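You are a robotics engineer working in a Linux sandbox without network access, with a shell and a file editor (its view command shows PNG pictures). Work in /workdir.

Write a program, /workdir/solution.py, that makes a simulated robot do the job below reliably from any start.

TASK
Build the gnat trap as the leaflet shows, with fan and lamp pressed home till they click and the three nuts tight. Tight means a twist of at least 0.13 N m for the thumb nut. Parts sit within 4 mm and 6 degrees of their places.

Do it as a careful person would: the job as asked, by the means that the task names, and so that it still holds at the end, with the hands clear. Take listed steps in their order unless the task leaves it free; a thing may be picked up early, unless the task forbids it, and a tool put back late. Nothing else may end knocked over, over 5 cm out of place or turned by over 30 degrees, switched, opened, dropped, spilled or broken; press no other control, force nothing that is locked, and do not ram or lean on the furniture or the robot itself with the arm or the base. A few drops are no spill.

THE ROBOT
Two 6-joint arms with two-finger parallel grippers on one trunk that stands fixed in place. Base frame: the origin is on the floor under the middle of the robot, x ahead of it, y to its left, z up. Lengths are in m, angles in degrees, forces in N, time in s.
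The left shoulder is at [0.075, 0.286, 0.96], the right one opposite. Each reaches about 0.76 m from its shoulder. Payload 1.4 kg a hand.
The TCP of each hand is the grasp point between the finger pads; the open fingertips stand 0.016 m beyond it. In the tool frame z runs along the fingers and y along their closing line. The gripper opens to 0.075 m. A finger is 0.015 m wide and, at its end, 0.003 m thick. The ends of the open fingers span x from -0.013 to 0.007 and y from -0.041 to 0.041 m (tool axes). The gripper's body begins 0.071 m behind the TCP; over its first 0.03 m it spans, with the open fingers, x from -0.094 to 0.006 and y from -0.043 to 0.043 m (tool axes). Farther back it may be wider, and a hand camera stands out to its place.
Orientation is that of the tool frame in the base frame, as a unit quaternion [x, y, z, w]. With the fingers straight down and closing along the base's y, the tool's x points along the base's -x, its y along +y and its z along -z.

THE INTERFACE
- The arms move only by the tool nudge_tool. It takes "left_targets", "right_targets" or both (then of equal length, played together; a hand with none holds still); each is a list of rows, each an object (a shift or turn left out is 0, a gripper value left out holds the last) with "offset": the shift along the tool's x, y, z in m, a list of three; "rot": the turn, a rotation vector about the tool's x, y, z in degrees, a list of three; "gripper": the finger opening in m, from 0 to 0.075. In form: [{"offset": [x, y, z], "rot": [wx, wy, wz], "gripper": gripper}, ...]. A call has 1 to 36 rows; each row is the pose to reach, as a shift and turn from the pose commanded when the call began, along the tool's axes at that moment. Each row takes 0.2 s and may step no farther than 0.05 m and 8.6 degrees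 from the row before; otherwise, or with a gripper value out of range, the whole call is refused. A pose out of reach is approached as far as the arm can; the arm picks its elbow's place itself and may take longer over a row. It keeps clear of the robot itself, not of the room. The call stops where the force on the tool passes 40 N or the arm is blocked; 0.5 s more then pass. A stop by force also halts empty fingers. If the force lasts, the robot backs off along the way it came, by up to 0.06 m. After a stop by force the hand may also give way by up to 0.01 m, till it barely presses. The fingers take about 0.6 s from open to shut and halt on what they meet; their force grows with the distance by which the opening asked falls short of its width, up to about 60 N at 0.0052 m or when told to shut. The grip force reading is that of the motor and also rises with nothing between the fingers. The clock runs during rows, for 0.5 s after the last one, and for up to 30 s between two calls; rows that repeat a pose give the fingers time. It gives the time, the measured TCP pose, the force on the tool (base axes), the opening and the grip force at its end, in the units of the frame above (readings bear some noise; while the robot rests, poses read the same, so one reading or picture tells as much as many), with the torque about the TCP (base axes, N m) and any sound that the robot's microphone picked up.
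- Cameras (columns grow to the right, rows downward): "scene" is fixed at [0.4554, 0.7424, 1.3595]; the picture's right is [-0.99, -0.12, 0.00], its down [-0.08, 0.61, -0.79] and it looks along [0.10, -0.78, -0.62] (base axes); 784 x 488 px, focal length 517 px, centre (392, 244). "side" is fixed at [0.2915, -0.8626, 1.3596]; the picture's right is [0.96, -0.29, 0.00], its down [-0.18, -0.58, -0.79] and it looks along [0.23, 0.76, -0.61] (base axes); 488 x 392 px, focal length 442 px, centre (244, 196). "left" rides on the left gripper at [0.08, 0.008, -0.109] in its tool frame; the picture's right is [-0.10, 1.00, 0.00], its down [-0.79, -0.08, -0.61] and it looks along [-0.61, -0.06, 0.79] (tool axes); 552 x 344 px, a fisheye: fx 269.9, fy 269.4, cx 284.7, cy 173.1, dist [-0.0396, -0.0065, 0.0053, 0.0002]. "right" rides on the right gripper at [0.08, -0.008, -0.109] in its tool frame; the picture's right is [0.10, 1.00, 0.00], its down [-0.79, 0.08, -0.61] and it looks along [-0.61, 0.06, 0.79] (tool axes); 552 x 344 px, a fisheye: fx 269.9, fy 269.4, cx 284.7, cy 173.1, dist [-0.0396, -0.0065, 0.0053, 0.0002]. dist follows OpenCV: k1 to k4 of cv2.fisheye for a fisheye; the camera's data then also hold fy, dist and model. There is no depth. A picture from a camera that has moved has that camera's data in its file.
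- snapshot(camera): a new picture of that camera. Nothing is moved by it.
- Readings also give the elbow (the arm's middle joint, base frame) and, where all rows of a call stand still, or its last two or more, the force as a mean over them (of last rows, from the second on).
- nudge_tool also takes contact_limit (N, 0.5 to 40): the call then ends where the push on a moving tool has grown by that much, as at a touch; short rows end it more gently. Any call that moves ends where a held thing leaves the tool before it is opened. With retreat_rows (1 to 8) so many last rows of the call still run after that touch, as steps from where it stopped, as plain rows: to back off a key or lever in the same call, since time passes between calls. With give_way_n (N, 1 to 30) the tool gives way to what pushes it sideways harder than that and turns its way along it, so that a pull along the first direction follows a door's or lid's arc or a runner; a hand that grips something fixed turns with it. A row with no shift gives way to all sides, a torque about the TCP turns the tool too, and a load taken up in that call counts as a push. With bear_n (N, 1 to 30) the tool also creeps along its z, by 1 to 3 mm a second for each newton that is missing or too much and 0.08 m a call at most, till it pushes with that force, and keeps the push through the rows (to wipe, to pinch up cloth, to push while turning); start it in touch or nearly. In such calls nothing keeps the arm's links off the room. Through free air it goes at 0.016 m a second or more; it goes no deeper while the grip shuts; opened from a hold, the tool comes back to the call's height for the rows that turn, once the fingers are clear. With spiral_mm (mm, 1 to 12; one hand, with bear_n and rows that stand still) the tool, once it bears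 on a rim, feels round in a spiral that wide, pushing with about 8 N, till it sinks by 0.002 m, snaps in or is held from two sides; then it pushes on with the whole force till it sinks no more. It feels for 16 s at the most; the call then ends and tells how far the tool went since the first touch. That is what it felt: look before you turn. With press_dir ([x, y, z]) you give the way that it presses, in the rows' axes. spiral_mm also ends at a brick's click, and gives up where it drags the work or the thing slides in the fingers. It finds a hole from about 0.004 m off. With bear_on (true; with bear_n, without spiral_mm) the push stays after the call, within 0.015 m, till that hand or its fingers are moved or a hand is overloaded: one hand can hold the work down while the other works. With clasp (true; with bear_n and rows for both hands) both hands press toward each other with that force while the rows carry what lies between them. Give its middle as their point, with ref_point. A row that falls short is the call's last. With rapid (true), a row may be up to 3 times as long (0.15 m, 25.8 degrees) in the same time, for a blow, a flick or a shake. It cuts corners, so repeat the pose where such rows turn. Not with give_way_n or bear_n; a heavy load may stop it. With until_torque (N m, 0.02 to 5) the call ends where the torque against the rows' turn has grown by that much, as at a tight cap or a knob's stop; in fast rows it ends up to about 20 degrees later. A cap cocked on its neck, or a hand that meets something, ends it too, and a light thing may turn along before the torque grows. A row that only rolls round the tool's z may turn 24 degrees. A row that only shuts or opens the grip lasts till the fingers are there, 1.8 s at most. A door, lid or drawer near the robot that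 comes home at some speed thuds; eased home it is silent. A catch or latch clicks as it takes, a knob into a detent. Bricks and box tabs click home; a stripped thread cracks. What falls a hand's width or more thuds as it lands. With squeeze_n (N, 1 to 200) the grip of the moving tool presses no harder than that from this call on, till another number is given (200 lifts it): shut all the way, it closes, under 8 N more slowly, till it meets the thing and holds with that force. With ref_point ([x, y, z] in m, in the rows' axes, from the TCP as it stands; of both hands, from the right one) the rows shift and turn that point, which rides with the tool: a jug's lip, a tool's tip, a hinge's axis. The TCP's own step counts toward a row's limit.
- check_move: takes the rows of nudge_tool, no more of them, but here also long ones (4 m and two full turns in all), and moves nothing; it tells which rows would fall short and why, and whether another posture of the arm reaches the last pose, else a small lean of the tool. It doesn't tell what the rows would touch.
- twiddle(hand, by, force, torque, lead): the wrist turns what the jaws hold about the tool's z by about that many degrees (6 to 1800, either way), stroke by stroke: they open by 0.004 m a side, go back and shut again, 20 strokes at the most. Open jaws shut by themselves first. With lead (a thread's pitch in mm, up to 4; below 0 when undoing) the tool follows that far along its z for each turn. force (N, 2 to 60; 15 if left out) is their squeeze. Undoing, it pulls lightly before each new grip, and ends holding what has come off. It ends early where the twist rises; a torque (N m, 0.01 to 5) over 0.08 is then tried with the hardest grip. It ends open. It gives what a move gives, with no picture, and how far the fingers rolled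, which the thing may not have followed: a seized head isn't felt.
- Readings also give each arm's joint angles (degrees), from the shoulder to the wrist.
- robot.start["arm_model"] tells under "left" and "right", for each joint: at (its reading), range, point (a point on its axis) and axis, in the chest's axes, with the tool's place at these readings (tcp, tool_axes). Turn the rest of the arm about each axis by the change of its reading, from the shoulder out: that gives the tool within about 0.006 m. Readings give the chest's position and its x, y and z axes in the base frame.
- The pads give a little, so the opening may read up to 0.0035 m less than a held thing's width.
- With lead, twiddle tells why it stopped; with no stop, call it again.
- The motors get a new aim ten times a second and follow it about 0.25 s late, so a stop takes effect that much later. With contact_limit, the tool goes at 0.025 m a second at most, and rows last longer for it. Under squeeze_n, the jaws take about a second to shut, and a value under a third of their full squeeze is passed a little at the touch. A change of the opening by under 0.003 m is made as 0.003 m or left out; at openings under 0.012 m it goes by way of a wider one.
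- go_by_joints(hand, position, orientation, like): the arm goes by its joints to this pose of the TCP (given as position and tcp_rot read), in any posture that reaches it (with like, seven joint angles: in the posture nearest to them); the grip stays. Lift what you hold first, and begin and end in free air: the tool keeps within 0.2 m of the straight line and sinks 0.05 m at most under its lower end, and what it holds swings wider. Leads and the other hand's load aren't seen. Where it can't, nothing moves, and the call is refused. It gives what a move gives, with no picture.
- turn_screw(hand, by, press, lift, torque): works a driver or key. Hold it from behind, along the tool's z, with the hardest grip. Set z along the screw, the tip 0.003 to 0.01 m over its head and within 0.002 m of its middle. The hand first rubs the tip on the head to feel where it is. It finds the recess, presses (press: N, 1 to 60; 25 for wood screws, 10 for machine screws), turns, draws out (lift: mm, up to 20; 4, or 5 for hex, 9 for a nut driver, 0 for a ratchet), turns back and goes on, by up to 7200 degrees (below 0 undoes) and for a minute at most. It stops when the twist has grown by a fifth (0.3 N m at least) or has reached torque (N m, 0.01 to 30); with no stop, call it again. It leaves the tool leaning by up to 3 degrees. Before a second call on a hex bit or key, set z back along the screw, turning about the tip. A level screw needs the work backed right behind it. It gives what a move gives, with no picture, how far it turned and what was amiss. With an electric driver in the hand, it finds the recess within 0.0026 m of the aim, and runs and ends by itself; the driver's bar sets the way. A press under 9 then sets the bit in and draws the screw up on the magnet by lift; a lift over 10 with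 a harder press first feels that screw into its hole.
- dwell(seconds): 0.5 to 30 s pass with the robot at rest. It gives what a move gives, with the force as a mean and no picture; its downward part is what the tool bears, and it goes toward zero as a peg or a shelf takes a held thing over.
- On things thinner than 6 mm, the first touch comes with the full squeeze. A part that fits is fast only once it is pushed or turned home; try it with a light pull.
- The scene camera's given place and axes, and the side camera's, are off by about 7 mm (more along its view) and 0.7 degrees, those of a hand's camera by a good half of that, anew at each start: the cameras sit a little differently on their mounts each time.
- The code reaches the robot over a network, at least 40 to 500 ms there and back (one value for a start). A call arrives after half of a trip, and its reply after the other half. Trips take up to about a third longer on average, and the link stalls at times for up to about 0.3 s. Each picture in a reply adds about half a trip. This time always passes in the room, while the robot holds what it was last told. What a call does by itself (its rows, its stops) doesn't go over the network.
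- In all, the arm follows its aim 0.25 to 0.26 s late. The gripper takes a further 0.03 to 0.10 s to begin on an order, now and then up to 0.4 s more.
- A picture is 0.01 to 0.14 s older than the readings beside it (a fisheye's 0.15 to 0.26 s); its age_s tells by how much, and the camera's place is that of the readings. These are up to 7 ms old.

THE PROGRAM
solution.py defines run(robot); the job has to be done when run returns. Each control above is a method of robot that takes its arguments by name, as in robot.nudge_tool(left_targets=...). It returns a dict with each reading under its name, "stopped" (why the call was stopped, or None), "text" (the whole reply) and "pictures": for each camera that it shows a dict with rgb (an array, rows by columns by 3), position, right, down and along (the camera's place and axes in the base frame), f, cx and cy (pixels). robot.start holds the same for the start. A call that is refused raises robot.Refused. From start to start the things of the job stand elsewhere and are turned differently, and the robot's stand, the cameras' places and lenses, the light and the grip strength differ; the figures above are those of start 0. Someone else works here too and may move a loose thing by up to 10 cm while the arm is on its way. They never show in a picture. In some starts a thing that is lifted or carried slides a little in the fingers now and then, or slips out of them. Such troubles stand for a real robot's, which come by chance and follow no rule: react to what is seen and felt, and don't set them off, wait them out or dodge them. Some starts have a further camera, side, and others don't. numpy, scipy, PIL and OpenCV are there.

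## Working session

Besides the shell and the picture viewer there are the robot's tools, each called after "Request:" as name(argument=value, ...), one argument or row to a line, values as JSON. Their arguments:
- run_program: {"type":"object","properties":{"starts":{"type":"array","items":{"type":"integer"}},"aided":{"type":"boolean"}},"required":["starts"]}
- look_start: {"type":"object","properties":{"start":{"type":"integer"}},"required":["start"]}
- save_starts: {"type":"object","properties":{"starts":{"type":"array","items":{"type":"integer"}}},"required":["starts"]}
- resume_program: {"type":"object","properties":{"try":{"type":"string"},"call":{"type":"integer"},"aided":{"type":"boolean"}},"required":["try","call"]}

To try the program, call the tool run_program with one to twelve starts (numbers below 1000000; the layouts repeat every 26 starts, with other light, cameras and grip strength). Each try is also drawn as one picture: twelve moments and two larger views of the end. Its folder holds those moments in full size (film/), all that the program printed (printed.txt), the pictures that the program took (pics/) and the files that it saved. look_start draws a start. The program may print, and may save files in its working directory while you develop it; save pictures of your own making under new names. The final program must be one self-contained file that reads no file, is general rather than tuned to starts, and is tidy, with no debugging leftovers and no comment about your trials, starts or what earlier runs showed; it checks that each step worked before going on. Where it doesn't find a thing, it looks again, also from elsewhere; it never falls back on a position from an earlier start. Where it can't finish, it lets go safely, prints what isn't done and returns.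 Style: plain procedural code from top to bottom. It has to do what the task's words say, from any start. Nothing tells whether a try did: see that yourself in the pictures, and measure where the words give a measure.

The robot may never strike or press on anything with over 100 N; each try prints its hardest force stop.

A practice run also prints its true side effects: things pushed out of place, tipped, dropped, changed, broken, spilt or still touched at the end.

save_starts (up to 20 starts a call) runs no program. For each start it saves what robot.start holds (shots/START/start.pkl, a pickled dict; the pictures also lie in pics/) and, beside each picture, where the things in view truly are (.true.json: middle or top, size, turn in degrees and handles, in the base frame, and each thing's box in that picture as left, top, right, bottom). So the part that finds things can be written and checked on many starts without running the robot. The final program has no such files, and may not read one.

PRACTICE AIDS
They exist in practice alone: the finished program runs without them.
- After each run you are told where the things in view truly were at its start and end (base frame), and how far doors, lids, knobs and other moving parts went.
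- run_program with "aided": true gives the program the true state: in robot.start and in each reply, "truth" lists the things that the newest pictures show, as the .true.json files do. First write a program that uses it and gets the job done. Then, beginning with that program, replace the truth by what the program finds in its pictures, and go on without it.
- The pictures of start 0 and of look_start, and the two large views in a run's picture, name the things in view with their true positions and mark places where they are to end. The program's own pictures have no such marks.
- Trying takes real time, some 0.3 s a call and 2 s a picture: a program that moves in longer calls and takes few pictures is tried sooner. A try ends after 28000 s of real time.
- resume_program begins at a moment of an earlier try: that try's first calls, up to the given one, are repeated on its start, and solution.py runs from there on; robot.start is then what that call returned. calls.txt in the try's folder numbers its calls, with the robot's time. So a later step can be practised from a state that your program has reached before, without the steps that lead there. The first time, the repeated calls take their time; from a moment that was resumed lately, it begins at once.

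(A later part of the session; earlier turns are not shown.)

```bash
cd /workdir; cat src/a_arm.py src/b_cal.py src/c_shapes.py
```

```text
"""Builds the gnat trap as its leaflet shows.

Lengths are in mm and angles in degrees. The world frame is the robot's base frame with z
counted from the table top; a pose is a 4 x 4 matrix.
"""
import copy
import itertools
import math
import re
from collections import Counter

import cv2
import numpy as np
from numpy.linalg import inv, norm
from scipy.spatial import ConvexHull
from scipy.spatial.distance import cdist
from scipy.spatial.transform import Rotation

# ------------------------------------------------------------------------------- geometry

X, Y, Z = range(3)


def shift(*offset):
    pose = np.eye(4)
    pose[:3, 3] = np.hstack(offset)
    return pose


def spin(axis, angle):
    pose = np.eye(4)
    i, j = (axis + 1) % 3, (axis + 2) % 3
    pose[i, i] = pose[j, j] = math.cos(math.radians(angle))
    pose[j, i] = math.sin(math.radians(angle))
    pose[i, j] = -pose[j, i]
    return pose


def screw(step):
    """The pose for a shift and a rotation vector, given as six numbers."""
    pose = shift(step[:3])
    pose[:3, :3] = cv2.Rodrigues(np.radians(step[3:]))[0]
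    return pose


def unscrew(pose):
    return np.r_[pose[:3, 3], Rotation.from_matrix(pose[:3, :3]).as_rotvec(degrees=True)]


def apply(pose, points):
    return np.asarray(points) @ pose[:3, :3].T + pose[:3, 3]


def unit(vectors):
    return vectors / (norm(vectors, axis=-1, keepdims=True) + 1e-12)


def bearing(vector):
    return math.degrees(math.atan2(vector[1], vector[0]))


def pointing(heading, pitch, roll=0):
    """Tool axes with the fingers raised by pitch from straight down, toward the heading."""
    return spin(Z, heading) @ spin(Y, -pitch) @ spin(X, roll) @ spin(Y, 180)


def between(start, end, step=20, turn=5):
    """Poses along the straight way from start to end, without the start."""
    way = unscrew(inv(start) @ end)
    count = max(1, math.ceil(max(norm(way[:3]) / step, norm(way[3:]) / turn)))
    return [start @ screw(way * (i + 1) / count) for i in range(count)]


# ------------------------------------------------------------------------------- the arms

TABLE = 720
SIDE = {'left': 1, 'right': -1}
OTHER = {'left': 'right', 'right': 'left'}
SHOULDER = {hand: np.array([60, 300 * side, 960 - TABLE]) for hand, side in SIDE.items()}
LINKS = np.array([[20, 0, 0], [0, 0, 264], [245, 0, 60], [0, 0, -74], [-44, 0, -166.3]])
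LOWEST = np.array([-148, -88, 14, -88, 2, -118])
HIGHEST = np.array([173, 118, 175, 88, 178, 118])


def chain(hand, q, stretch=(0, 0, 0)):
    """Poses of the shoulder, elbow, wrist pitch joint, wrist centre and tool."""
    side = SIDE[hand]
    turns = [spin(Z, -side * q[0]), spin(Y, q[1]), spin(Y, q[2] - 90), spin(Y, q[3] - 90),
             spin(X, side * (q[4] - 90)) @ spin(Z, side * q[5])]
    poses = [shift(SHOULDER[hand])]
    for turn, link, more in zip(turns, LINKS, (0, *stretch, 0)):
        poses.append(poses[-1] @ turn @ shift(link * (1 + more)))
    return poses[1:-1] + [poses[-1] @ spin(Y, 180)]


def joints_for(hand, pose):
    """Joint angles for a tool pose; the elbow's lies under its limit where the pose is too far."""
    side = SIDE[hand]
    wrist = apply(pose, LINKS[4]) - SHOULDER[hand]
    swing = bearing(wrist)
    axes = spin(Z, -swing) @ pose @ spin(Y, 180)
    tilt = math.atan2(axes[0, 2], axes[2, 2])
    out = math.hypot(*wrist[:2]) - 20 + 74 * math.sin(tilt)
    up = wrist[2] + 74 * math.cos(tilt)
    span, upper, fore = math.hypot(out, up), 264, math.hypot(245, 60)
    bend = math.acos(max(-1, min(1, (span ** 2 - upper ** 2 - fore ** 2) / (2 * upper * fore))))
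    lean = math.atan2(out, up) - math.atan2(fore * math.sin(bend), upper + fore * math.cos(bend))
    elbow, beyond = bend + math.atan2(60, 245), max(0, span - upper - fore) / 100
    return np.degrees([-side * math.radians(swing), lean, elbow - beyond, tilt + math.pi - lean - elbow,
                       math.pi / 2 - side * math.asin(max(-1, min(1, axes[1, 2]))),
                       side * math.atan2(axes[1, 0], axes[1, 1])])


def slack(q):
    """Degrees left to the nearest joint limit; 2.5 mm left to the full stretch count as one."""
    bend = math.radians(q[2] - LOWEST[2])
    return min(np.delete(q - LOWEST, 2).min(), (HIGHEST - q).min(), 26 * bend ** 2 if bend > 0 else 40 * bend)


# ------------------------------------------------------------------------------- true hand poses

# An arm's errors: joint offsets, joint flex under weight, the shoulder's pose, link lengths,
# the camera's mount, and the joints' play, which changes with every move.
OFFSET, FLEX, STAND, STRETCH = slice(0, 6), slice(6, 10), slice(10, 16), slice(16, 19)
MOUNT, PLAY, ERRORS = slice(19, 25), slice(25, 31), 31
ERROR_SPREAD = np.r_[[2] * 6, 0.1, 0.15, 0.4, 0.4, 5, 5, 8, 0.8, 0.8, 0.1, 0.002, 0.002, 0.002,
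                     3, 3, 3, 0.5, 0.5, 0.5, [0.12] * 6]
CAMERA = {hand: shift(79.7, 8 * side, -108.9) @ spin(Z, 5.6 * side) @ spin(Y, -37.72)
          @ spin(Z, 90) for hand, side in SIDE.items()}


def true_hand(hand, q, errors):
    """The tool's true pose at these joint readings."""
    *joints, tool = chain(hand, q)
    masses = [(1.4, (joints[0] + joints[1])[:3, 3] / 2), (1, (joints[1] + joints[2])[:3, 3] / 2),
              (0.5, joints[2][:3, 3]), (0.4, joints[3][:3, 3]), (0.7, apply(tool, [-35, 0, -110]))]
    axes = [joints[0][:3, Y]] * 3 + [joints[3][:3, X] * SIDE[hand]]
    q = q + errors[OFFSET] + errors[PLAY]
    for i, (joint, axis, first) in enumerate(zip(joints, axes, (0, 1, 3, 4))):
        lever = sum(mass * (place - joint[:3, 3]) for mass, place in masses[first:])
        q[i + 1] += errors[FLEX][i] * (lever[X] * axis[Y] - lever[Y] * axis[X]) / 100
    stand = shift(SHOULDER[hand]) @ screw(errors[STAND]) @ shift(-SHOULDER[hand])
    return stand @ chain(hand, q, errors[STRETCH])[-1]


def true_camera(hand, q, errors):
    return true_hand(hand, q, errors) @ CAMERA[hand] @ screw(errors[MOUNT])


def sensitivity(place, hand, q, errors):
    """How the hand or camera moves in the world for a unit of each error."""
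    back = inv(place(hand, q, errors))
    return np.array([unscrew(place(hand, q, errors + step) @ back)
                     for step in np.eye(ERRORS) * 1e-5]).T / 1e-5


def project(lens, points):
    """Pixels of points given in the camera's frame."""
    across = norm(points[..., :2], axis=-1, keepdims=True) + 1e-9
    angle = np.arctan2(across, points[..., 2:])
    angle = angle * np.polyval([*lens['dist'][::-1], 1], np.minimum(angle, 1.4) ** 2)
    return points[..., :2] / across * angle * [lens['f'], lens['fy']] + [lens['cx'], lens['cy']]


def rays(lens, pixels):
    flat = (pixels - [lens['cx'], lens['cy']]) / [lens['f'], lens['fy']]
    angle = bent = norm(flat, axis=-1, keepdims=True)
    for _ in range(6):
        angle = bent / np.polyval([*lens['dist'][::-1], 1], angle ** 2)
    return np.concatenate([unit(flat) * np.sin(angle), np.cos(angle)], -1)


def features(view, pixels):
    """Rays and looks of the features in a picture that is resampled at these pixels."""
    pixels = pixels.astype(np.float32)
    grey = cv2.remap(view['rgb'].mean(2), pixels, None, cv2.INTER_CUBIC)
    grey = cv2.GaussianBlur(grey, (0, 0), 0.7) - cv2.GaussianBlur(grey, (0, 0), 8)
    grey = 128 + 50 * grey / np.sqrt(cv2.GaussianBlur(grey ** 2, (0, 0), 8) + 4)
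    sift = cv2.SIFT_create(1500, contrastThreshold=0.005, enable_precise_upscale=True)
    points, looks = sift.detectAndCompute(grey.clip(0, 255).astype(np.uint8),
                                          cv2.remap(view['free'], pixels, None, cv2.INTER_NEAREST))
    spots = cv2.remap(pixels, np.float32([[point.pt for point in points]]), None, cv2.INTER_LINEAR)
    return rays(view, spots[0].astype(float)), np.sqrt(looks / looks.sum(1, keepdims=True))


def table_grid(step, height=0):
    along, across = np.arange(220, 860, step), np.arange(-750, 750, step)
    return np.dstack(np.broadcast_arrays(along[:, None], across, height))


def feature_matches(views):
    """For all matched features: the two views' numbers and the two rays."""
    matches = []
    for flatten in (False, True):
        found = []
        for i, view in enumerate(views):
            if flatten:
                table = apply(inv(view['pose']), table_grid(1.25))
                pixels = np.where(norm(table, axis=2, keepdims=True) < 520, project(view, table), -9)
            else:
                pixels = np.dstack(np.indices(view['free'].shape)[::-1])
            ray, looks = features(view, pixels)
            for j, (other_ray, other_looks) in enumerate(found):
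                unlike = 1 - looks @ other_looks.T
                best = unlike.argmin(1)
                first, second = np.partition(unlike, 1, axis=1)[:, :2].T
                good = (unlike.argmin(0)[best] == np.arange(len(best))) & (first < 0.6 * second)
                matches += [(i, j, a, b) for a, b in zip(ray[good], other_ray[best[good]])]
            found.append((ray, looks))
    return [np.array(column) for column in zip(*matches)]


def mismatch(eye_a, ray_a, eye_b, ray_b):
    """In pixels: by how much two rays miss each other, and how far they meet off the table."""
    normal_a, normal_b = np.cross(eye_a - eye_b, ray_a), np.cross(eye_a - eye_b, ray_b)
    miss = (normal_a * ray_b).sum(1) / np.sqrt((normal_a ** 2 + normal_b ** 2).sum(1))
    down_a, down_b = np.maximum(-ray_a[:, 2:], 0.05), np.maximum(-ray_b[:, 2:], 0.05)
    apart = eye_a + ray_a * eye_a[:, 2:] / down_a - eye_b - ray_b * eye_b[:, 2:] / down_b
    along = (apart * unit(np.cross(normal_a, [0, 0, 1]))).sum(1)
    off = along / np.hypot(eye_a[:, 2:] / down_a ** 2, eye_b[:, 2:] / down_b ** 2)[:, 0]
    return 270 * np.r_[miss, np.where(np.minimum(down_a, down_b)[:, 0] > 0.4, off, 1)]


def calibrate(views):
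    """Finds both arms' errors from features seen in several views, and each view's pose.

    Gives the errors, their covariance and the places of the features that agree.
    """
    first, second, ray_a, ray_b = feature_matches(views)
    spread = np.r_[ERROR_SPREAD, ERROR_SPREAD, np.tile(ERROR_SPREAD[PLAY], len(views))]
    slots = [np.r_[np.arange(PLAY.start) + ERRORS * (view['hand'] == 'right'),
                   np.arange(6) + 2 * ERRORS + 6 * i] for i, view in enumerate(views)]
    errors, rows = np.zeros(len(spread)), np.arange(2 * len(first))
    for turn, width in enumerate(np.r_[np.geomspace(25, 0.6, 18), [0.6] * 6]):
        if turn % 6 == 0:
            effect = np.zeros((len(views), 6, len(spread)))
            for view, slot, block in zip(views, slots, effect):
                block[:, slot] = sensitivity(true_camera, view['hand'], view['q'], errors[slot])
        for view, slot in zip(views, slots):
            view['pose'] = true_camera(view['hand'], view['q'], errors[slot])
        poses = np.array([view['pose'] for view in views])

        def seen(number, ray, step=np.zeros(6)):
            moved = (screw(step) @ poses)[number]
            return moved[:, :3, 3], np.einsum('nij,nj->ni', moved[:, :3, :3], ray)

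        a, b = seen(first, ray_a), seen(second, ray_b)
        miss = mismatch(*a, *b)
        slope = np.zeros((len(rows), len(views), 6))
        for k, step in enumerate(np.eye(6) * 1e-4):
            slope[rows, np.tile(first, 2), k] = mismatch(*seen(first, ray_a, step), *b) - miss
            slope[rows, np.tile(second, 2), k] = mismatch(*a, *seen(second, ray_b, step)) - miss
        weight = 1 / (1 + (miss / width) ** 2) ** 2
        weight[len(first):] *= weight[:len(first)] * 0.5
        slope = slope.reshape(len(rows), -1) / 1e-4
        weighted, flat = slope.T * weight / (0.3 + width ** 2), effect.reshape(-1, len(spread))
        covariance = inv(flat.T @ (weighted @ slope) @ flat + np.diag(spread ** -2.0))
        errors -= covariance @ (flat.T @ (weighted @ miss) + errors / spread ** 2)
    normal = np.cross(a[1], b[1])
    depth = (np.cross(b[0] - a[0], b[1]) * normal).sum(1) / (normal ** 2).sum(1)
    points = (a[0] + a[1] * depth[:, None])[(weight[:len(first)] > 0.2) & (norm(normal, axis=1) > 0.15)]
    return errors[:2 * ERRORS], covariance[:2 * ERRORS, :2 * ERRORS], points


# ------------------------------------------------------------------------------- shapes

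UP = np.array([0.0, 0, 1])
ROD_RING, ROD_TOP = 64, 175
WOOD, GREEN, GREY, BLACK, YELLOW, ORANGE, BLUE, VIOLET, GRASS, UNSEEN = range(10)
BLUNT, SIDES, SHARP = range(3)


def steps(low, high, step):
    return np.linspace(low, high, max(2, math.ceil((high - low) / step) + 1))


def circle(radius, step):
    """Directions round the z axis that lie about a step apart at this radius."""
    angle = np.linspace(0, 2 * math.pi, max(6, int(2 * math.pi * radius / step)), endpoint=False)
    return np.c_[np.cos(angle), np.sin(angle), 0 * angle]


def lattice(xs, ys, zs):
    return np.stack(np.meshgrid(xs, ys, zs, indexing='ij'), -1).reshape(-1, 3).astype(float)


def shape(tubes=(), boxes=(), hulls=(), lines=(), fold=0):
    """A solid that stands on its origin and repeats after a turn by fold (0: any turn).

    A tube is (distance from the axis, inner radius, outer radius, bottom, top, colour, which
    of its edges show); off the axis there are three of it. A box is (xs, ys, zs, colour).
    """
    tubes = np.array([(*apply(spin(Z, angle), [ring, 0, 0])[:2], *rest) for ring, *rest in tubes
                      for angle in ((0, 120, 240) if ring else (0,))]).reshape(-1, 8)
    skin, hulls, lines = [np.zeros((0, 4))], list(hulls), list(lines)
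    for x, y, inner, outer, bottom, top, colour, _ in tubes:
        for radius in steps(inner, outer, 6):
            for z in steps(bottom, top, 4) if radius == outer or 0 < inner == radius else (bottom, top):
                skin.append(np.insert(circle(radius, 5) * radius + [x, y, z], 3, colour, axis=1))
    for *sides, colour in boxes:
        hulls.append(lattice(*sides))
        skin.append(np.insert(lattice(*[steps(*side, 6) for side in sides]), 3, colour, axis=1))
        lines += [(a, b) for a in hulls[-1] for b in hulls[-1] if (a == b).sum() == 2 and (a < b).any()]
    skin = np.vstack(skin)
    corners = np.vstack([skin[:, :3]] + hulls)
    return {'tubes': tubes, 'lines': np.array(lines, float), 'fold': fold,
            'skin': skin[:, :3], 'paint': skin[:, 3].astype(int),
            'corners': corners[ConvexHull(corners).vertices], 'bounds': (corners.min(0), corners.max(0)),
            'hulls': [np.unique(ConvexHull(hull).equations.round(6), axis=0) for hull in hulls]}


def path(*points):
    return list(zip(points, points[1:]))


BLADE = [(8, -4.6), (27.7, -9.6), (32.2, -7.2), (32.2, 7.2), (27.7, 9.6), (8, 4.6)]
BLADES = [[apply(spin(Z, 72 * i) @ shift(0, 0, 4.2) @ spin(X, 17), np.insert(BLADE, 2, face, axis=1))
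           for face in (0.6, -0.7)] for i in range(5)]
SHAPES = {
    'base': shape([(0, 0, 82, 0, 23, GREEN, SHARP), (0, 42.5, 45.6, 24, 30, GREEN, SHARP),
                   (ROD_RING, 0, 3, 24, ROD_TOP, UNSEEN, SHARP)], fold=120),
    'roof': shape([(0, 0, 88, 0, 5, GREEN, SHARP), (0, 0, 38, 5, 10, GREEN, BLUNT),
                   (0, 0, 10.5, 12, 28, BLACK, SHARP), (0, 0, 12, 28, 33, BLACK, SHARP),
                   (ROD_RING, 0, 3.6, 0, 5, UNSEEN, SHARP)], fold=120),
    'duct': shape([(0, 38, 41, 0, 34, GREEN, SHARP), (0, 0, 11.6, 0, 11, UNSEEN, SHARP),
                   (0, 0, 1.5, 11, 20, UNSEEN, BLUNT), (ROD_RING, 3.6, 10, 0, 6, GREEN, SHARP),
                   (49, 0, 8, 0, 6, GREEN, BLUNT)], fold=120),
    'rack': shape([], [((-52, 52), (-75, 75), (0, 10), ORANGE)], fold=180),
    'block': shape([(0, 0, 7, 0, 20, UNSEEN, SHARP)], [((-25, 25), (-30, 30), (0, 20), ORANGE)], fold=180),
    'leaflet': shape([], [((0, 40), (-235, 235), (0, 320), UNSEEN)]),
    'grid': shape([(0, 37.8, 46, 0, 9, GREY, SHARP), (0, 6.9, 13, 9, 24, GREY, SHARP),
                   (0, 13, 37.8, 7, 9, UNSEEN, BLUNT)]),
    'cup': shape([(0, 38, 41, 0, 40, GREY, SHARP), (0, 13.2, 16.6, 4, 10.5, GREY, SHARP),
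                  (0, 0, 38, 0, 4, GREY, BLUNT)]),
    'rotor': shape([(0, 0, 7.7, 0, 19.5, BLUE, SHARP), (0, 8, 28, 3, 5, BLUE, BLUNT),
                    (0, 8, 32, 1, 7, UNSEEN, BLUNT)], hulls=[np.vstack(faces) for faces in BLADES],
                   lines=[line for top, _ in BLADES for line in path(*top)], fold=72),
    'lamp': shape([(0, 0, 10, 21, 40, VIOLET, SIDES), (0, 0, 6, 40, 45, VIOLET, BLUNT),
                   (0, 0, 11, 13, 21, UNSEEN, SHARP), (0, 0, 6, 0, 13, YELLOW, SHARP)]),
    'lure': shape([(0, 0, 12.5, 0, 24, YELLOW, SHARP)]),
    'nut': shape([(0, 3.3, 11, 0, 12, YELLOW, SHARP)]),
    'long': shape([(0, 3.4, 8, 0, 88, BLACK, SHARP)]),
    'short': shape([(0, 3.4, 8, 0, 44, GREY, SHARP)]),
}
# The discs only stand for the blades' colour and bulk; they hide nothing.
SHAPES['rotor']['tubes'] = SHAPES['rotor']['tubes'][:1]

# A finger, from its pad outward; its sections are (far edge, thickness, z).
SECTIONS = [(-4, 2.6, 16), (-21, 5.1, 0), (-35, 7.7, -14), (-55, 16, -32), (-92, 22, -46), (-92, 24, -70)]
FINGER = shape(hulls=[np.vstack([lattice((x, 6.5), (0, y), [z]) for x, y, z in SECTIONS[i:j]])
                      for i, j in ((0, 2), (1, 3), (2, 4), (3, 6))],
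               lines=path((6, 2.9, 12), (6, 5.1, 0), (6, 7.7, -14), (6, 21, -45))
               + path((-6, 0.6, 14), (-21, 0.9, 0), (-40, 2.4, -20)))
PALM = shape(hulls=[lattice((-94, 7), (-43, 43), (-86, -59)),
                    np.vstack([circle(31, 24) * 31 + [-44, 0, z] for z in (-80, -197)]),
                    lattice((-15, 20), (-8, 8), (-126, -114))])
STALK = shape(hulls=[lattice((20, 80), (-12, 12), (-126, -114)),
                     np.vstack([lattice([x], (-22, 22), [z]) for x, z in
                                ((72, -104), (90, -101), (104, -122), (90, -138), (72, -136))])])


def hand_bodies(pose, gap):
    finger = shift(0, gap / 2, 0)
    return [(FINGER, pose @ finger), (FINGER, pose @ np.diag([1, -1, 1, 1]) @ finger),
            (PALM, pose), (STALK, pose)]


def distance(solid, points):
    """How far each point lies outside the solid, at least."""
    tubes = solid['tubes']
    radial = norm(points[:, None, :2] - tubes[:, :2], axis=2)
    across = np.maximum(radial - tubes[:, 3], np.where(tubes[:, 2] > 0, tubes[:, 2] - radial, -99))
    along = np.maximum(tubes[:, 4] - points[:, 2:], points[:, 2:] - tubes[:, 5])
    faces = [(planes[:, :3] @ points.T + planes[:, 3:]).max(0) for planes in solid['hulls']]
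    return np.vstack([np.maximum(across, along).T] + faces).min(0)


def blocked(solid, points, eye, margin):
    """Whether the solid, grown by the margin, lies between each point and the eye."""
    way = eye - points + 1e-9
    x, y, inner, outer, bottom, top = solid['tubes'].T[:6, :, None]
    ends = (np.array([bottom - margin, top + margin]) - points[:, Z]) / way[:, Z]
    enter, leave = ends.min(0).clip(0, 1), ends.max(0).clip(0, 1)
    x, y = points[:, X] - x, points[:, Y] - y
    nearest = -(x * way[:, X] + y * way[:, Y]) / (way[:, :2] ** 2).sum(1)
    radial = [np.hypot(x + at * way[:, X], y + at * way[:, Y])
              for at in (enter, leave, nearest.clip(enter, leave))]
    hit = ((enter < leave) & (radial[2] < outer + margin)
           & (np.maximum(*radial[:2]) > inner - margin)).any(0)
    for planes in solid['hulls']:
        rate = planes[:, :3] @ way.T + 1e-12
        at = (margin - planes[:, 3:] - planes[:, :3] @ points.T) / rate
        hit |= np.where(rate < 0, at, 0).max(0).clip(0) < np.where(rate > 0, at, 1).min(0).clip(max=1)
    return hit


def hidden(bodies, points, eye, margin):
    hit = np.zeros(len(points), bool)
    for solid, pose in bodies:
        hit |= blocked(solid, apply(inv(pose), points), apply(inv(pose), eye), margin)
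    return hit


def outline(solid, eye):
    """Points on the edges that show from the eye, with their tangents and outward directions."""
    edges = []
    for x, y, inner, outer, bottom, top, _, shows in solid['tubes'][solid['tubes'][:, 7] != BLUNT]:
        step = norm(eye - [x, y, (bottom + top) / 2]) / 90
        for radius, sign in ((outer, 1), (inner, -1))[:1 + (inner > 0)] if shows == SHARP else ():
            radial = circle(radius, max(step, math.sqrt(step * radius / 5)))
            edges += [(radial * radius + [x, y, z], np.cross(UP, radial), sign * radial + up * UP)
                      for z, up in ((bottom, -1), (top, 1))]
        away = norm(eye[:2] - [x, y])
        for side in (-1, 1) if away > outer and top - bottom > 7 else ():
            radial = spin(Z, bearing(eye[:2] - [x, y]) + side * math.degrees(math.acos(outer / away)))[:3, X]
            heights = steps(bottom + 1.5, top - 1.5, step ** 2 * 90 / away)
            edges.append((radial * outer + [x, y, 0] + np.outer(heights, UP), UP, radial))
    for a, b in solid['lines']:
        count = math.ceil(norm(b - a) / norm(eye - a) * 70)
        edges.append((a + np.outer(np.arange(count) + 0.5, b - a) / count, unit(b - a), 0))
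    return [np.vstack(column) for column in zip(*[np.broadcast_arrays(*edge) for edge in edges])]
```

```bash
cd /workdir; cat src/d_see.py src/e_find.py src/f_know.py
```

```text
# ------------------------------------------------------------------------------- fitting shapes to pictures

RANDOM = np.random.default_rng(0)


def sample(image, pixels, method=cv2.INTER_LINEAR, outside=0):
    """The image's values at pixels of any array shape."""
    flat = pixels.reshape(-1, 2).astype(np.float32)
    padded = np.pad(flat, ((0, 1024 - len(flat) % 1024), (0, 0))).reshape(-1, 1024, 2)
    values = cv2.remap(image, padded, None, method, borderValue=outside)
    return values.reshape(-1, *image.shape[2:])[:len(flat)].reshape(pixels.shape[:-1] + image.shape[2:])


def prepare(view, margin):
    """Adds to a picture its colour gradients and the mask of what its own hand leaves free."""
    height, width = view['rgb'].shape[:2]
    ray = rays(view, np.dstack(np.meshgrid(np.arange(1, width, 3), np.arange(1, height, 3))))
    covered = hidden(view['own'], apply(view['pose'], ray.reshape(-1, 3) * 400), view['pose'][:3, 3], margin)
    free = ~covered.reshape(ray.shape[:2]) & (ray[..., Z] > 0.53)
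    view['free'] = np.pad(free.repeat(3, 0).repeat(3, 1)[2:height - 2, 2:width - 2], 2).astype(np.uint8)
    smooth = cv2.GaussianBlur(np.sqrt(view['rgb'] + np.float32(20)), (0, 0), 0.6)
    view['slopes'] = [cv2.Scharr(smooth, -1, dx, 1 - dx, scale=1 / 32) for dx in (1, 0)]


def contrast(view, pixels, normals):
    """How strongly the picture changes along the normals, and not across them."""
    gx, gy = [sample(slope, pixels, cv2.INTER_CUBIC) for slope in view['slopes']]
    nx, ny = normals[..., :1], normals[..., 1:]
    return norm(gx * nx + gy * ny, axis=-1) - 0.5 * norm(gy * nx - gx * ny, axis=-1)


def in_picture(view, points):
    seen = apply(inv(view['pose']), points)
    pixels = project(view, seen)
    return pixels, (sample(view['free'], pixels, cv2.INTER_NEAREST) > 0) & (seen[..., Z] > 0)


def visible_edges(view, solid, pose, others):
    """The solid's edge points that the view shows, as pixels with their normals, with how far
    they move for a small move of the solid, and how far for a swelling of it."""
    eye = view['pose'][:3, 3]
    points, tangents, outward = outline(solid, apply(inv(pose), eye))
    placed = apply(pose, points)
    shown = in_picture(view, placed)[1] & ~blocked(solid, points, apply(inv(pose), eye), -0.1)
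    shown[shown] = ~hidden(others, placed[shown], eye, 0.8)
    points, tangents, outward = points[shown], tangents[shown], outward[shown]
    to_camera = inv(view['pose']) @ pose
    pixels = project(view, apply(to_camera, points))
    rate = np.stack([project(view, apply(to_camera, points + step)) - pixels
                     for step in np.eye(3) * 0.01], -1) / 0.01
    normals = unit(np.einsum('nij,nj->ni', rate, tangents))[:, ::-1] * [-1, 1]
    motion = np.concatenate([rate, np.radians(np.cross(points[:, None], rate))], -1)
    swell = np.einsum('ni,nij,nj->n', normals, rate, outward) / norm(rate[:, 0], axis=1)
    return pixels, normals, motion, swell


def sharpness(solid, pose, views, others):
    """How well, from 0 to 1, the solid's edges fall on edges in the views; near a half where few show."""
    found = np.hstack([[], *[contrast(view, *visible_edges(view, solid, pose, others)[:2]) for view in views]])
    return 0.5 + (np.tanh(found.clip(0) / 0.35) - 0.5).sum() / max(25, len(found))


def fit(solid, pose, spread, views, others):
    """Fits a solid to the edges in the views, given the covariance of its pose about its own axes.

    Gives the information matrix and vector of the measured move, the share of edge points that
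    found an edge, and their number.
    """
    def edges(move):
        return [(view, *visible_edges(view, solid, pose @ screw(move), others)) for view in views]

    move, seen = np.zeros(6), edges(np.zeros(6))
    count = sum(len(pixels) for _, pixels, *_ in seen)
    if count < 10:
        return np.zeros((6, 6)), move, 0, 0
    values, vectors = np.linalg.eigh(spread)
    root, best = vectors * np.sqrt(values.clip(0)), np.zeros(6)
    doubt = max(np.abs(motion @ root).max(initial=0) for *_, motion, _ in seen)
    for width in [width for width in (1.3, 0.5, 0.2) if width * doubt > 0.7]:
        trials = np.vstack([best, best + width * RANDOM.normal(size=(500, 6))])
        scores, every = [], slice(None, None, math.ceil(count / 130))
        for view, pixels, normals, motion, _ in seen:
            moved = pixels[every] + np.tensordot(trials @ root.T, motion[every], (1, 2))
            scores.append(np.tanh(contrast(view, moved, normals[every]).clip(0) / 0.35))
        best = trials[np.argmax(min(count, 60) * np.hstack(scores).mean(1) - 0.4 * (trials ** 2).sum(1))]
        move = root @ best
    offsets = np.arange(-2.5, 2.6, 0.25)
    for width in (1.5, 1, 0.7):
        rows, misses, strengths = [], [], []
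        for view, pixels, normals, motion, swell in edges(move) if move.any() else seen:
            profile = contrast(view, pixels[:, None] + offsets[:, None] * normals[:, None], normals[:, None])
            left, middle, right = profile[:, :-2], profile[:, 1:-1], profile[:, 2:]
            peaks = np.tanh(middle / 0.35) * ((middle > left) & (middle >= right) & (middle > 0.05))
            peak = np.arange(len(pixels)), (peaks / (1 + (offsets[1:-1] / width) ** 2)).argmax(1)
            vertex = (left - right) / np.minimum(left + right - 2 * middle, -1e-9) / 2
            misses.append(offsets[1:-1][peak[1]] + 0.25 * vertex[peak].clip(-1, 1))
            rows.append(np.c_[np.einsum('ni,nij->nj', normals, motion), swell])
            strengths.append(peaks[peak])
        rows, misses, strengths = np.vstack(rows), np.hstack(misses), np.hstack(strengths)
        left_over = misses
        for _ in range(3):
            weights = strengths / (1 + (left_over / width) ** 2) ** 2
            weighted = rows.T * weights / (0.45 ** 2 * max(1, weights.sum() / 25 / len(views)))
            matrix, vector = weighted @ rows, weighted @ (misses + rows[:, :6] @ move)
            swelling = matrix[6] / (matrix[6, 6] + 0.4 ** -2)
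            matrix, vector = matrix - np.outer(swelling, matrix[6]), vector - swelling * vector[6]
            better = spread @ np.linalg.solve(np.eye(6) + matrix[:6, :6] @ spread, vector[:6])
            swollen = (vector[6] - matrix[6, :6] @ better) * 0.4 ** 2
            left_over = misses - rows @ np.r_[better - move, swollen]
        move = better
    support = np.sum((strengths > 0.3) & (np.abs(left_over) < 0.9)) / max(1, len(misses))
    return matrix[:6, :6], vector[:6], support, len(misses)


# ------------------------------------------------------------------------------- finding things

# Each colour's tone beside that of the table: log red/green, log blue/yellow, log brightness.
TONES = np.array([(0, 0, -0.1), (-0.16, -0.12, -0.5), (-0.04, 0.1, 0.1), (-0.03, 0.08, -1.1),
                  (0.13, -0.75, 0), (0.2, -0.35, 0.1), (-0.4, 0.65, -0.1), (0.25, 0.6, 0),
                  (-0.08, -0.33, -0.3)])
LEVELS = np.r_[1, 4:24:4, 24:200:8]
CELL = 3
RACK = (52, 75)
SIZES = [('trap', 'roof', 'duct', 'rack'), ('block', 'grid', 'cup', 'rotor'),
         ('lamp', 'lure', 'nut', 'long', 'short')]
KINDS = [kind for size in SIZES for kind in size] + ['nut', 'long', 'short'] * 2
SPACERS = ('short', 'long')
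REVERSIBLE = (*SPACERS, 'nut')


def tones(view):
    red, green, blue = np.log(cv2.GaussianBlur(view['rgb'] + np.float32(8), (0, 0), 1)).transpose(2, 0, 1)
    return np.dstack([red - green, blue - (red + green) / 2, (red + green + blue) / 3])


def table_tone(views):
    found = []
    for view in views:
        pixels, shown = in_picture(view, lattice(steps(400, 700, 9), steps(-500, 500, 9), [0]))
        found.append(sample(tones(view), pixels[shown]))
    return np.median(np.vstack(found), 0)


def paint(view, table):
    """Names each pixel's colour, given the table's tone in this camera."""
    tone = tones(view) - table.astype(np.float32)
    wooden = (norm(tone[..., :2] * [2, 1], axis=2) < 0.03) & (view['free'] > 0)
    if wooden.sum() > 3000:
        tone[..., 2] -= np.median(tone[wooden, 2])
    unlike = [(((tone - colour) * np.float32([2, 1, 0.13])) ** 2).sum(2) for colour in TONES.astype(np.float32)]
    view['colours'] = np.argmin(unlike, 0).astype(np.uint8)


def colour_votes(views):
    """For each colour and each cell of the space over the table, the percentage of views that see it there."""
    layers = []
    for height in LEVELS:
        cells = table_grid(CELL, height)
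        votes = np.zeros((UNSEEN, *cells.shape[:2]))
        for view in views:
            near = np.nonzero(norm(cells - view['pose'][:3, 3], axis=2) < 560)
            pixels, shown = in_picture(view, cells[near])
            votes[(sample(view['colours'], pixels, cv2.INTER_NEAREST), *near)] += shown
        layers.append(np.uint8(100 * votes / (votes.sum(0) + 0.2)))
    return np.stack(layers, 1)


def lies(pose):
    return pose[Z, Z] < 0.5


def postures(kind, may_lie):
    """The ways in which the kind may rest on the table, each as a list of turned poses."""
    solid = SHAPES[kind]
    ways = [[spin(Z, angle) for angle in range(0, solid['fold'] if kind in ('duct', 'rack', 'block') else 1, 12)]]
    if may_lie:
        radius, _, length = solid['skin'].max(0)
        ways.append([spin(Z, angle) @ shift(-length / 2, 0, radius) @ spin(Y, 90)
                     for angle in range(0, 360 if kind == 'lamp' else 180, 15)])
    return ways


def tumbles(kind):
    """The ways in which the kind may rest on other things: for each tilt, its poses at all heights."""
    solid = SHAPES[kind]
    tilts = [spin(Z, angle) @ spin(Y, tilt) @ shift(0, 0, -solid['bounds'][1][Z] / 2) for tilt in (0, 15, 30, 50, 70, 90)
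             for angle in range(0, 360, 30 if tilt > 15 else 60 if tilt else 360)]
    return [[shift(0, 0, height - apply(pose, solid['corners'])[:, Z].min()) @ pose for height in range(0, 170, 8)]
            for pose in tilts]


def colour_matches(kind, poses, votes, taken):
    """Poses in the free cells where the kind's colours fill its shape and end there, best first."""
    solid = SHAPES[kind]
    skin, colours = [solid[key][solid['paint'] != UNSEEN] for key in ('skin', 'paint')]
    padded = np.pad(votes, ((0, 0), (0, 0), (40, 40), (40, 40)))

    def share(points, colours):
        probes = RANDOM.permutation(np.flatnonzero(points[:, Z] > 1))[:120]
        levels = np.abs(points[probes, 2:] - LEVELS).argmin(1)
        cells = zip(colours[probes], levels, np.rint(points[probes, :2] / CELL + 40).astype(int))
        return sum((padded[colour, level, i:, j:][:len(taken), :taken.shape[1]] for colour, level, (i, j) in cells),
                   np.uint16(0)) / np.float32(100 * len(probes))

    def score(pose):
        points = apply(pose, skin)
        edges = ConvexHull(points[:, :2]).equations
        depth = points[:, :2] @ edges[:, :2].T + edges[:, 2]
        halo, rim = points + edges[depth.argmax(1)] * [9, 9, 0], depth.max(1) > -2
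        return share(points, colours) - share(halo[rim], colours[rim])

    scores = np.array([score(pose) for pose in poses])
    best = np.where(taken, 0, scores.max(0))
    peaks = np.argwhere((best == cv2.dilate(best, np.ones((13, 13)))) & (best > 0.05))
    return sorted([(best[i, j], shift(table_grid(CELL)[i, j]) @ poses[scores[:, i, j].argmax()])
                   for i, j in peaks], key=lambda match: -match[0])


def resting_spread(pose, slide, turn, rock=1):
    """The covariance, about its own axes, of a thing that may have slid and turned on the table."""
    axes = np.kron(np.eye(2), pose[:3, :3])
    tilt = 0.05 if pose[Z, Z] > 0.9 else 1.5
    return axes.T @ np.diag([slide, slide, rock * (0.2 + tilt / 2), rock * tilt, rock * tilt, turn]) ** 2 @ axes


def settle(kind, pose, views, others, tumbled=False):
    """Brings a rough pose onto the edges in the views; also gives the share that found an edge."""
    solid = SHAPES[kind]
    views = sorted([view for view in views if in_picture(view, apply(pose, solid['skin'][::7]))[1].mean() > 0.3],
                   key=lambda view: norm((view['pose'] - pose)[:3, 3]))[:6]
    for slide in (8, 2, 1):
        if slide == 2 and kind in ('trap', 'roof', 'duct', 'rotor'):
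            pose = max((pose @ spin(Z, angle) for angle in np.arange(-0.5, 0.5, 0.025) * solid['fold']),
                       key=lambda turned: sharpness(solid, turned, views, others))
        spread = np.eye(6) * (1 + slide) ** 2 if tumbled else resting_spread(pose, slide, 1 + slide)
        matrix, vector, support, count = fit(solid, pose, spread, views, others)
        pose = pose @ screw(spread @ np.linalg.solve(np.eye(6) + matrix @ spread, vector))
    return pose, support * count / (count + 10)


def search(kinds, views, known, hints):
    """Finds things of these kinds beside the known ones, by their colours and at the hinted poses.
    Known things, hints and finds are each a kind with a pose."""
    def wanted(kind):
        return [other for other, _ in found].count(kind) < kinds.count(kind)

    def take(kind, pose):
        apart = [norm(apply(place, SHAPES[other]['skin'].mean(0)) - apply(pose, SHAPES[kind]['skin'].mean(0)))
                 for other, place in found if other != 'rack']
        if wanted(kind) and min(apart, default=99) > (15 if kind in SIZES[-1] else 40):
            found.append((kind, pose))

    def off_rack(points):
        racks = [pose for kind, pose in found if kind == 'rack'] or [shift(0, 0, 0)]
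        return (np.abs(apply(inv(racks[0]), points)[..., :2]) - RACK).max(-1)

    votes, cells, found = colour_votes(views), table_grid(CELL), []
    for size in SIZES:
        bodies, doubtful = [(SHAPES[kind], pose) for kind, pose in known + found], []
        taken = np.uint8(np.hypot(cells[..., X] - 60, np.abs(cells[..., Y]) - 300) > 770)
        for kind, pose in known + found:
            if kind != 'rack' and pose[Z, 3] < 20:
                corners = (apply(pose, SHAPES[kind]['skin']) - cells[0, 0])[:, 1::-1] / CELL
                cv2.fillConvexPoly(taken, cv2.convexHull(np.int32(np.rint(corners))), 1)
        if size is SIZES[-1]:
            # Against the orange rack, grey looks like wood.
            votes[GREY] += votes[WOOD] * (off_rack(cells) < 0)
        for kind in filter(wanted, size):
            trials = [(0.45, pose) for other, pose in hints if other == kind]
            matches = [match for poses in postures(kind, kind in ('lamp', 'lure', *SPACERS))
                       for match in colour_matches(kind, poses, votes, taken)]
            for score, pose in sorted(matches, key=lambda match: -match[0])[:4 + 10 * kinds.count(kind)]:
                off = off_rack(pose[:3, 3])
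                trials += [(score, pose)] * int(off > -9) + [(score, shift(0, 0, 10) @ pose)] * int(off < 9)
            for score, pose in trials:
                if wanted(kind):
                    pose, support = settle(kind, pose, views, bodies)
                    # The gaps between the planks look much like lying spacers.
                    score = support + score / 3 - 0.1 * (kind in SPACERS and lies(pose))
                    note('  find', kind, score, pose[:3, 3], pose[Z, Z]) if score > 0.55 else 0
                    if score > 0.85:
                        take(kind, pose)
                    elif score > 0.68:
                        doubtful.append((score, kind, pose))
        for _, kind, pose in sorted(doubtful, key=lambda find: -find[0]):
            take(kind, pose)
    for kind in filter(wanted, GRIPS):
        for pose in strays(kind, votes, views, [(SHAPES[other], place) for other, place in known + found]):
            take(kind, pose)
    return found


def strays(kind, votes, views, others):
    """The poses of parts of a kind that have fallen onto other things, best first."""
    def apart(pose):
        skin = apply(pose, SHAPES[kind]['skin'][::3])
        inside = np.min([distance(solid, apply(inv(place), skin)) for solid, place in others], 0) < -2
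        return inside.mean() < 0.06 and all(norm(apply(place, solid['skin'].mean(0)) - skin.mean(0)) > 15
                                            for solid, place in others if solid is SHAPES[kind])

    nowhere = np.zeros(votes.shape[2:], bool)
    matches = sorted([match for poses in tumbles(kind) for match in colour_matches(kind, poses, votes, nowhere)[:12]],
                     key=lambda match: -match[0])
    trials = itertools.islice(filter(apart, [pose for _, pose in matches]), 50)
    fits = sorted([settle(kind, pose, views, others, True) for pose in trials], key=lambda found: -found[1])
    note('  stray', kind, *[(round(support, 2), pose[:3, 3].round(), pose[:3, Z].round(2).tolist(), apart(pose)) for pose, support in fits[:5]])
    return [pose for pose, support in fits if support > 0.6 and apart(pose)]


def leaflet_pose(points):
    """The pose of the leaning board on which most features above the far table lie."""
    points = points[(np.abs(points - [850, 0, 170]) < [200, 650, 150]).all(1)]
    triples = RANDOM.choice(points, (500, 3))
    normals = unit(np.cross(triples[:, 1] - triples[:, 0], triples[:, 2] - triples[:, 0]))
    on = ((np.abs(np.einsum('tpi,ti->tp', points - triples[:, :1], normals)) < 3)
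          & (np.abs(np.abs(normals[:, 2:]) - 0.5) < 0.2))
    best = on.sum(1).argmax()
    back = normals[best] * np.sign(normals[best, X])
    pose = spin(Z, bearing(back)) @ spin(Y, -math.degrees(math.asin(back[Z])))
    low, high = np.percentile(apply(inv(pose), points[on[best]]), (1, 99), axis=0)
    pose = pose @ shift((low + high) / 2)
    return pose @ shift(0, 0, -pose[Z, 3] / pose[Z, Z])
# ------------------------------------------------------------------------------- what is known

# A Kalman filter holds both arms' errors and each thing's pose. A thing is 'on' the table
# (None), a hand or the base, and its pose counts from there.
ARM = {'left': slice(0, ERRORS), 'right': slice(ERRORS, 2 * ERRORS)}
BELIEF = {'errors': np.zeros(2 * ERRORS), 'spread': np.diag(np.tile(ERROR_SPREAD, 2) ** 2)}
THINGS, JOINTS, NOW = {}, {}, {}
SEATED = np.diag([0.8, 0.8, 0.5, 0.4, 0.4, 0.5]) ** 2
PADS = shift(0, 0, 10)
BACKLASH = np.array([0.08, 0, 0, 0, 0.04, 0])


def adjoint(pose):
    """Turns a small move about the pose's own axes into the same move about the world's."""
    matrix = np.kron(np.eye(2), pose[:3, :3])
    matrix[:3, 3:] = np.radians(np.cross(pose[:3, 3], pose[:3, :3].T).T)
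    return matrix


def place_of(name):
    if name is None:
        return np.eye(4)
    if name in SIDE:
        return true_hand(name, JOINTS[name], BELIEF['errors'][ARM[name]])
    return place_of(THINGS[name]['on']) @ THINGS[name]['pose']


def solid_of(name):
    return SHAPES[THINGS[name]['kind']]


def family(name):
    """A thing and all that is mounted on it."""
    return [name] + [part for other, thing in THINGS.items() if thing['on'] == name for part in family(other)]


def whole(name):
    """The solid of a thing's family."""
    tubes = []
    for part in family(name):
        pose = inv(place_of(name)) @ place_of(part)
        tubes += [(*apply(pose, [x, y, 0])[:2], inner, outer, bottom + pose[Z, 3], top + pose[Z, 3], *rest)
                  for x, y, inner, outer, bottom, top, *rest in solid_of(part)['tubes']]
    return dict(solid_of(name), tubes=np.reshape(tubes, (-1, 8)))


def gap_of(hand):
    return NOW[hand + '_finger_gap'] * 1000


def drift(name, place=true_hand):
    """How a hand or thing moves in the world for a unit of each unknown of the filter."""
    rows = np.zeros((6, len(BELIEF['spread'])))
    if name in SIDE:
        rows[:, ARM[name]] = sensitivity(place, name, JOINTS[name], BELIEF['errors'][ARM[name]])
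    elif name is not None:
        rows[:, THINGS[name]['slot']] = adjoint(place_of(name))
        rows += drift(THINGS[name]['on'])
    return rows


def note_joints(hand, q):
    """Takes a new reading of the joints; the farther they have moved, the less is known of their play."""
    q = np.clip(JOINTS[hand], q - BACKLASH, q + BACKLASH)
    slots = np.arange(2 * ERRORS)[ARM[hand]][PLAY]
    kept = math.exp(-(np.abs(q - JOINTS[hand]).max() + 0.2) / 12)
    BELIEF['errors'][slots] *= kept
    BELIEF['spread'][slots] *= kept
    BELIEF['spread'][:, slots] *= kept
    BELIEF['spread'][slots, slots] += (1 - kept ** 2) * ERROR_SPREAD[PLAY] ** 2
    JOINTS[hand] = q


def put(name, pose, on, spread):
    """Forgets where a thing was, and takes it to be at this pose on its support."""
    if name not in THINGS:
        size = len(BELIEF['spread'])
        THINGS[name] = {'kind': name.split()[0], 'slot': slice(size, size + 6)}
        BELIEF['spread'] = np.pad(BELIEF['spread'], (0, 6))
    slot = THINGS[name]['slot']
    THINGS[name].update(pose=pose, on=on)
    BELIEF['spread'][slot] = BELIEF['spread'][:, slot] = 0
    BELIEF['spread'][slot, slot] = spread


def looseness(name, slide, turn):
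    """The covariance of a thing's having slid and turned by about so much on the table or between the pads."""
    if THINGS[name]['on'] is None:
        return resting_spread(THINGS[name]['pose'], slide, turn, 0)
    root = adjoint(inv(THINGS[name]['pose']) @ PADS) * [slide, slide / 4, slide, turn / 4, turn, turn / 4]
    return root @ root.T


def loosen(name, slide, turn):
    slot = THINGS[name]['slot']
    BELIEF['spread'][slot, slot] += looseness(name, slide, turn)


def correct(rows, matrix, vector):
    """Takes in a measurement of what the rows give, as an information matrix and vector."""
    spread = BELIEF['spread']
    gain = spread @ rows.T @ inv(np.eye(len(rows)) + matrix @ rows @ spread @ rows.T)
    step = gain @ vector
    spread -= gain @ matrix @ rows @ spread
    spread[:] = (spread + spread.T) / 2
    BELIEF['errors'] += step[:2 * ERRORS]
    for thing in THINGS.values():
        thing['pose'] = thing['pose'] @ screw(step[thing['slot']])


def in_front(view, name):
    """Places a view's camera as it is now known; gives the bodies that may hide a thing from it."""
    hand = view['hand']
    view['pose'] = true_camera(hand, JOINTS[hand], BELIEF['errors'][ARM[hand]])
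    away = {other: norm((place_of(other) - view['pose'])[:3, 3]) for other in THINGS}
    others = [other for other in THINGS.keys() - family(name) if away[other] < away[name] + 200]
    return ([(solid_of(other), place_of(other)) for other in others]
            + hand_bodies(place_of(OTHER[hand]), gap_of(OTHER[hand])))


def measure(view, name):
    """Corrects the filter by a thing's edges in a view.

    Gives True or False for whether it is where it was thought to be, None if the view cannot tell.
    """
    pose, solid, others = place_of(name), whole(name), in_front(view, name)
    rows = inv(adjoint(pose)) @ (drift(name) - drift(view['hand'], true_camera))
    rows[5] *= solid['fold'] > 0
    spread = rows @ BELIEF['spread'] @ rows.T
    matrix, vector, support, count = fit(solid, pose, spread, [view], others)
    if count < 14:
        return None
    if support < 0.5 and THINGS[name]['on'] is None:
        wider = fit(solid, pose, spread + looseness(name, 6, 7), [view], others)
        if wider[2] > max(0.55, support + 0.2) and wider[3] > count / 2:
            loosen(name, 6, 7)
            matrix, vector, support, count = wider
    if support > 0.45:
        correct(rows, matrix, vector)
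    return None if 0.3 < support <= 0.45 else bool(support > 0.45)


def measure_held(views, name):
    """Measures a held thing. It may have slid in the fingers, so the best of several turns is kept."""
    def recall(state):
        for table, saved in zip((BELIEF, THINGS), copy.deepcopy(state)):
            table.update(saved)

    before, held, outcomes = copy.deepcopy((BELIEF, THINGS)), THINGS[name]['pose'], []
    guesses = [PADS @ spin(Y, angle) @ inv(PADS) @ held for angle in (0, -4, 4, -8, 8, -12, 12, -18, 18, -25, 25)]
    guesses += [held @ spin(Z, angle) for angle in (-3, 3, -6, 6, -9, 9, -12, 12) if solid_of(name)['fold'] == 120]
    for slid, guess in [(False, held)] + [(True, guess) for guess in guesses]:
        recall(before)
        THINGS[name]['pose'] = guess
        loosen(name, *(3, 3) if slid else (0.4, 0.5))
        for view in sorted(views, key=lambda view: view['hand'] != THINGS[name]['on']):
            measure(view, name)
        scores = [sharpness(solid_of(name), place_of(name), [view], in_front(view, name)) for view in views]
        moved = norm(unscrew(inv(PADS) @ THINGS[name]['pose'] @ inv(held) @ PADS))
        outcomes.append((sum(scores) - 0.15 * slid / len(views) ** 2 - 0.005 * moved, copy.deepcopy((BELIEF, THINGS))))
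        outcomes[-1] += (slid, 0, scores)  # dev
    recall(max(outcomes, key=lambda outcome: outcome[0])[1])
    held_note(views, name, before, outcomes)  # dev
```

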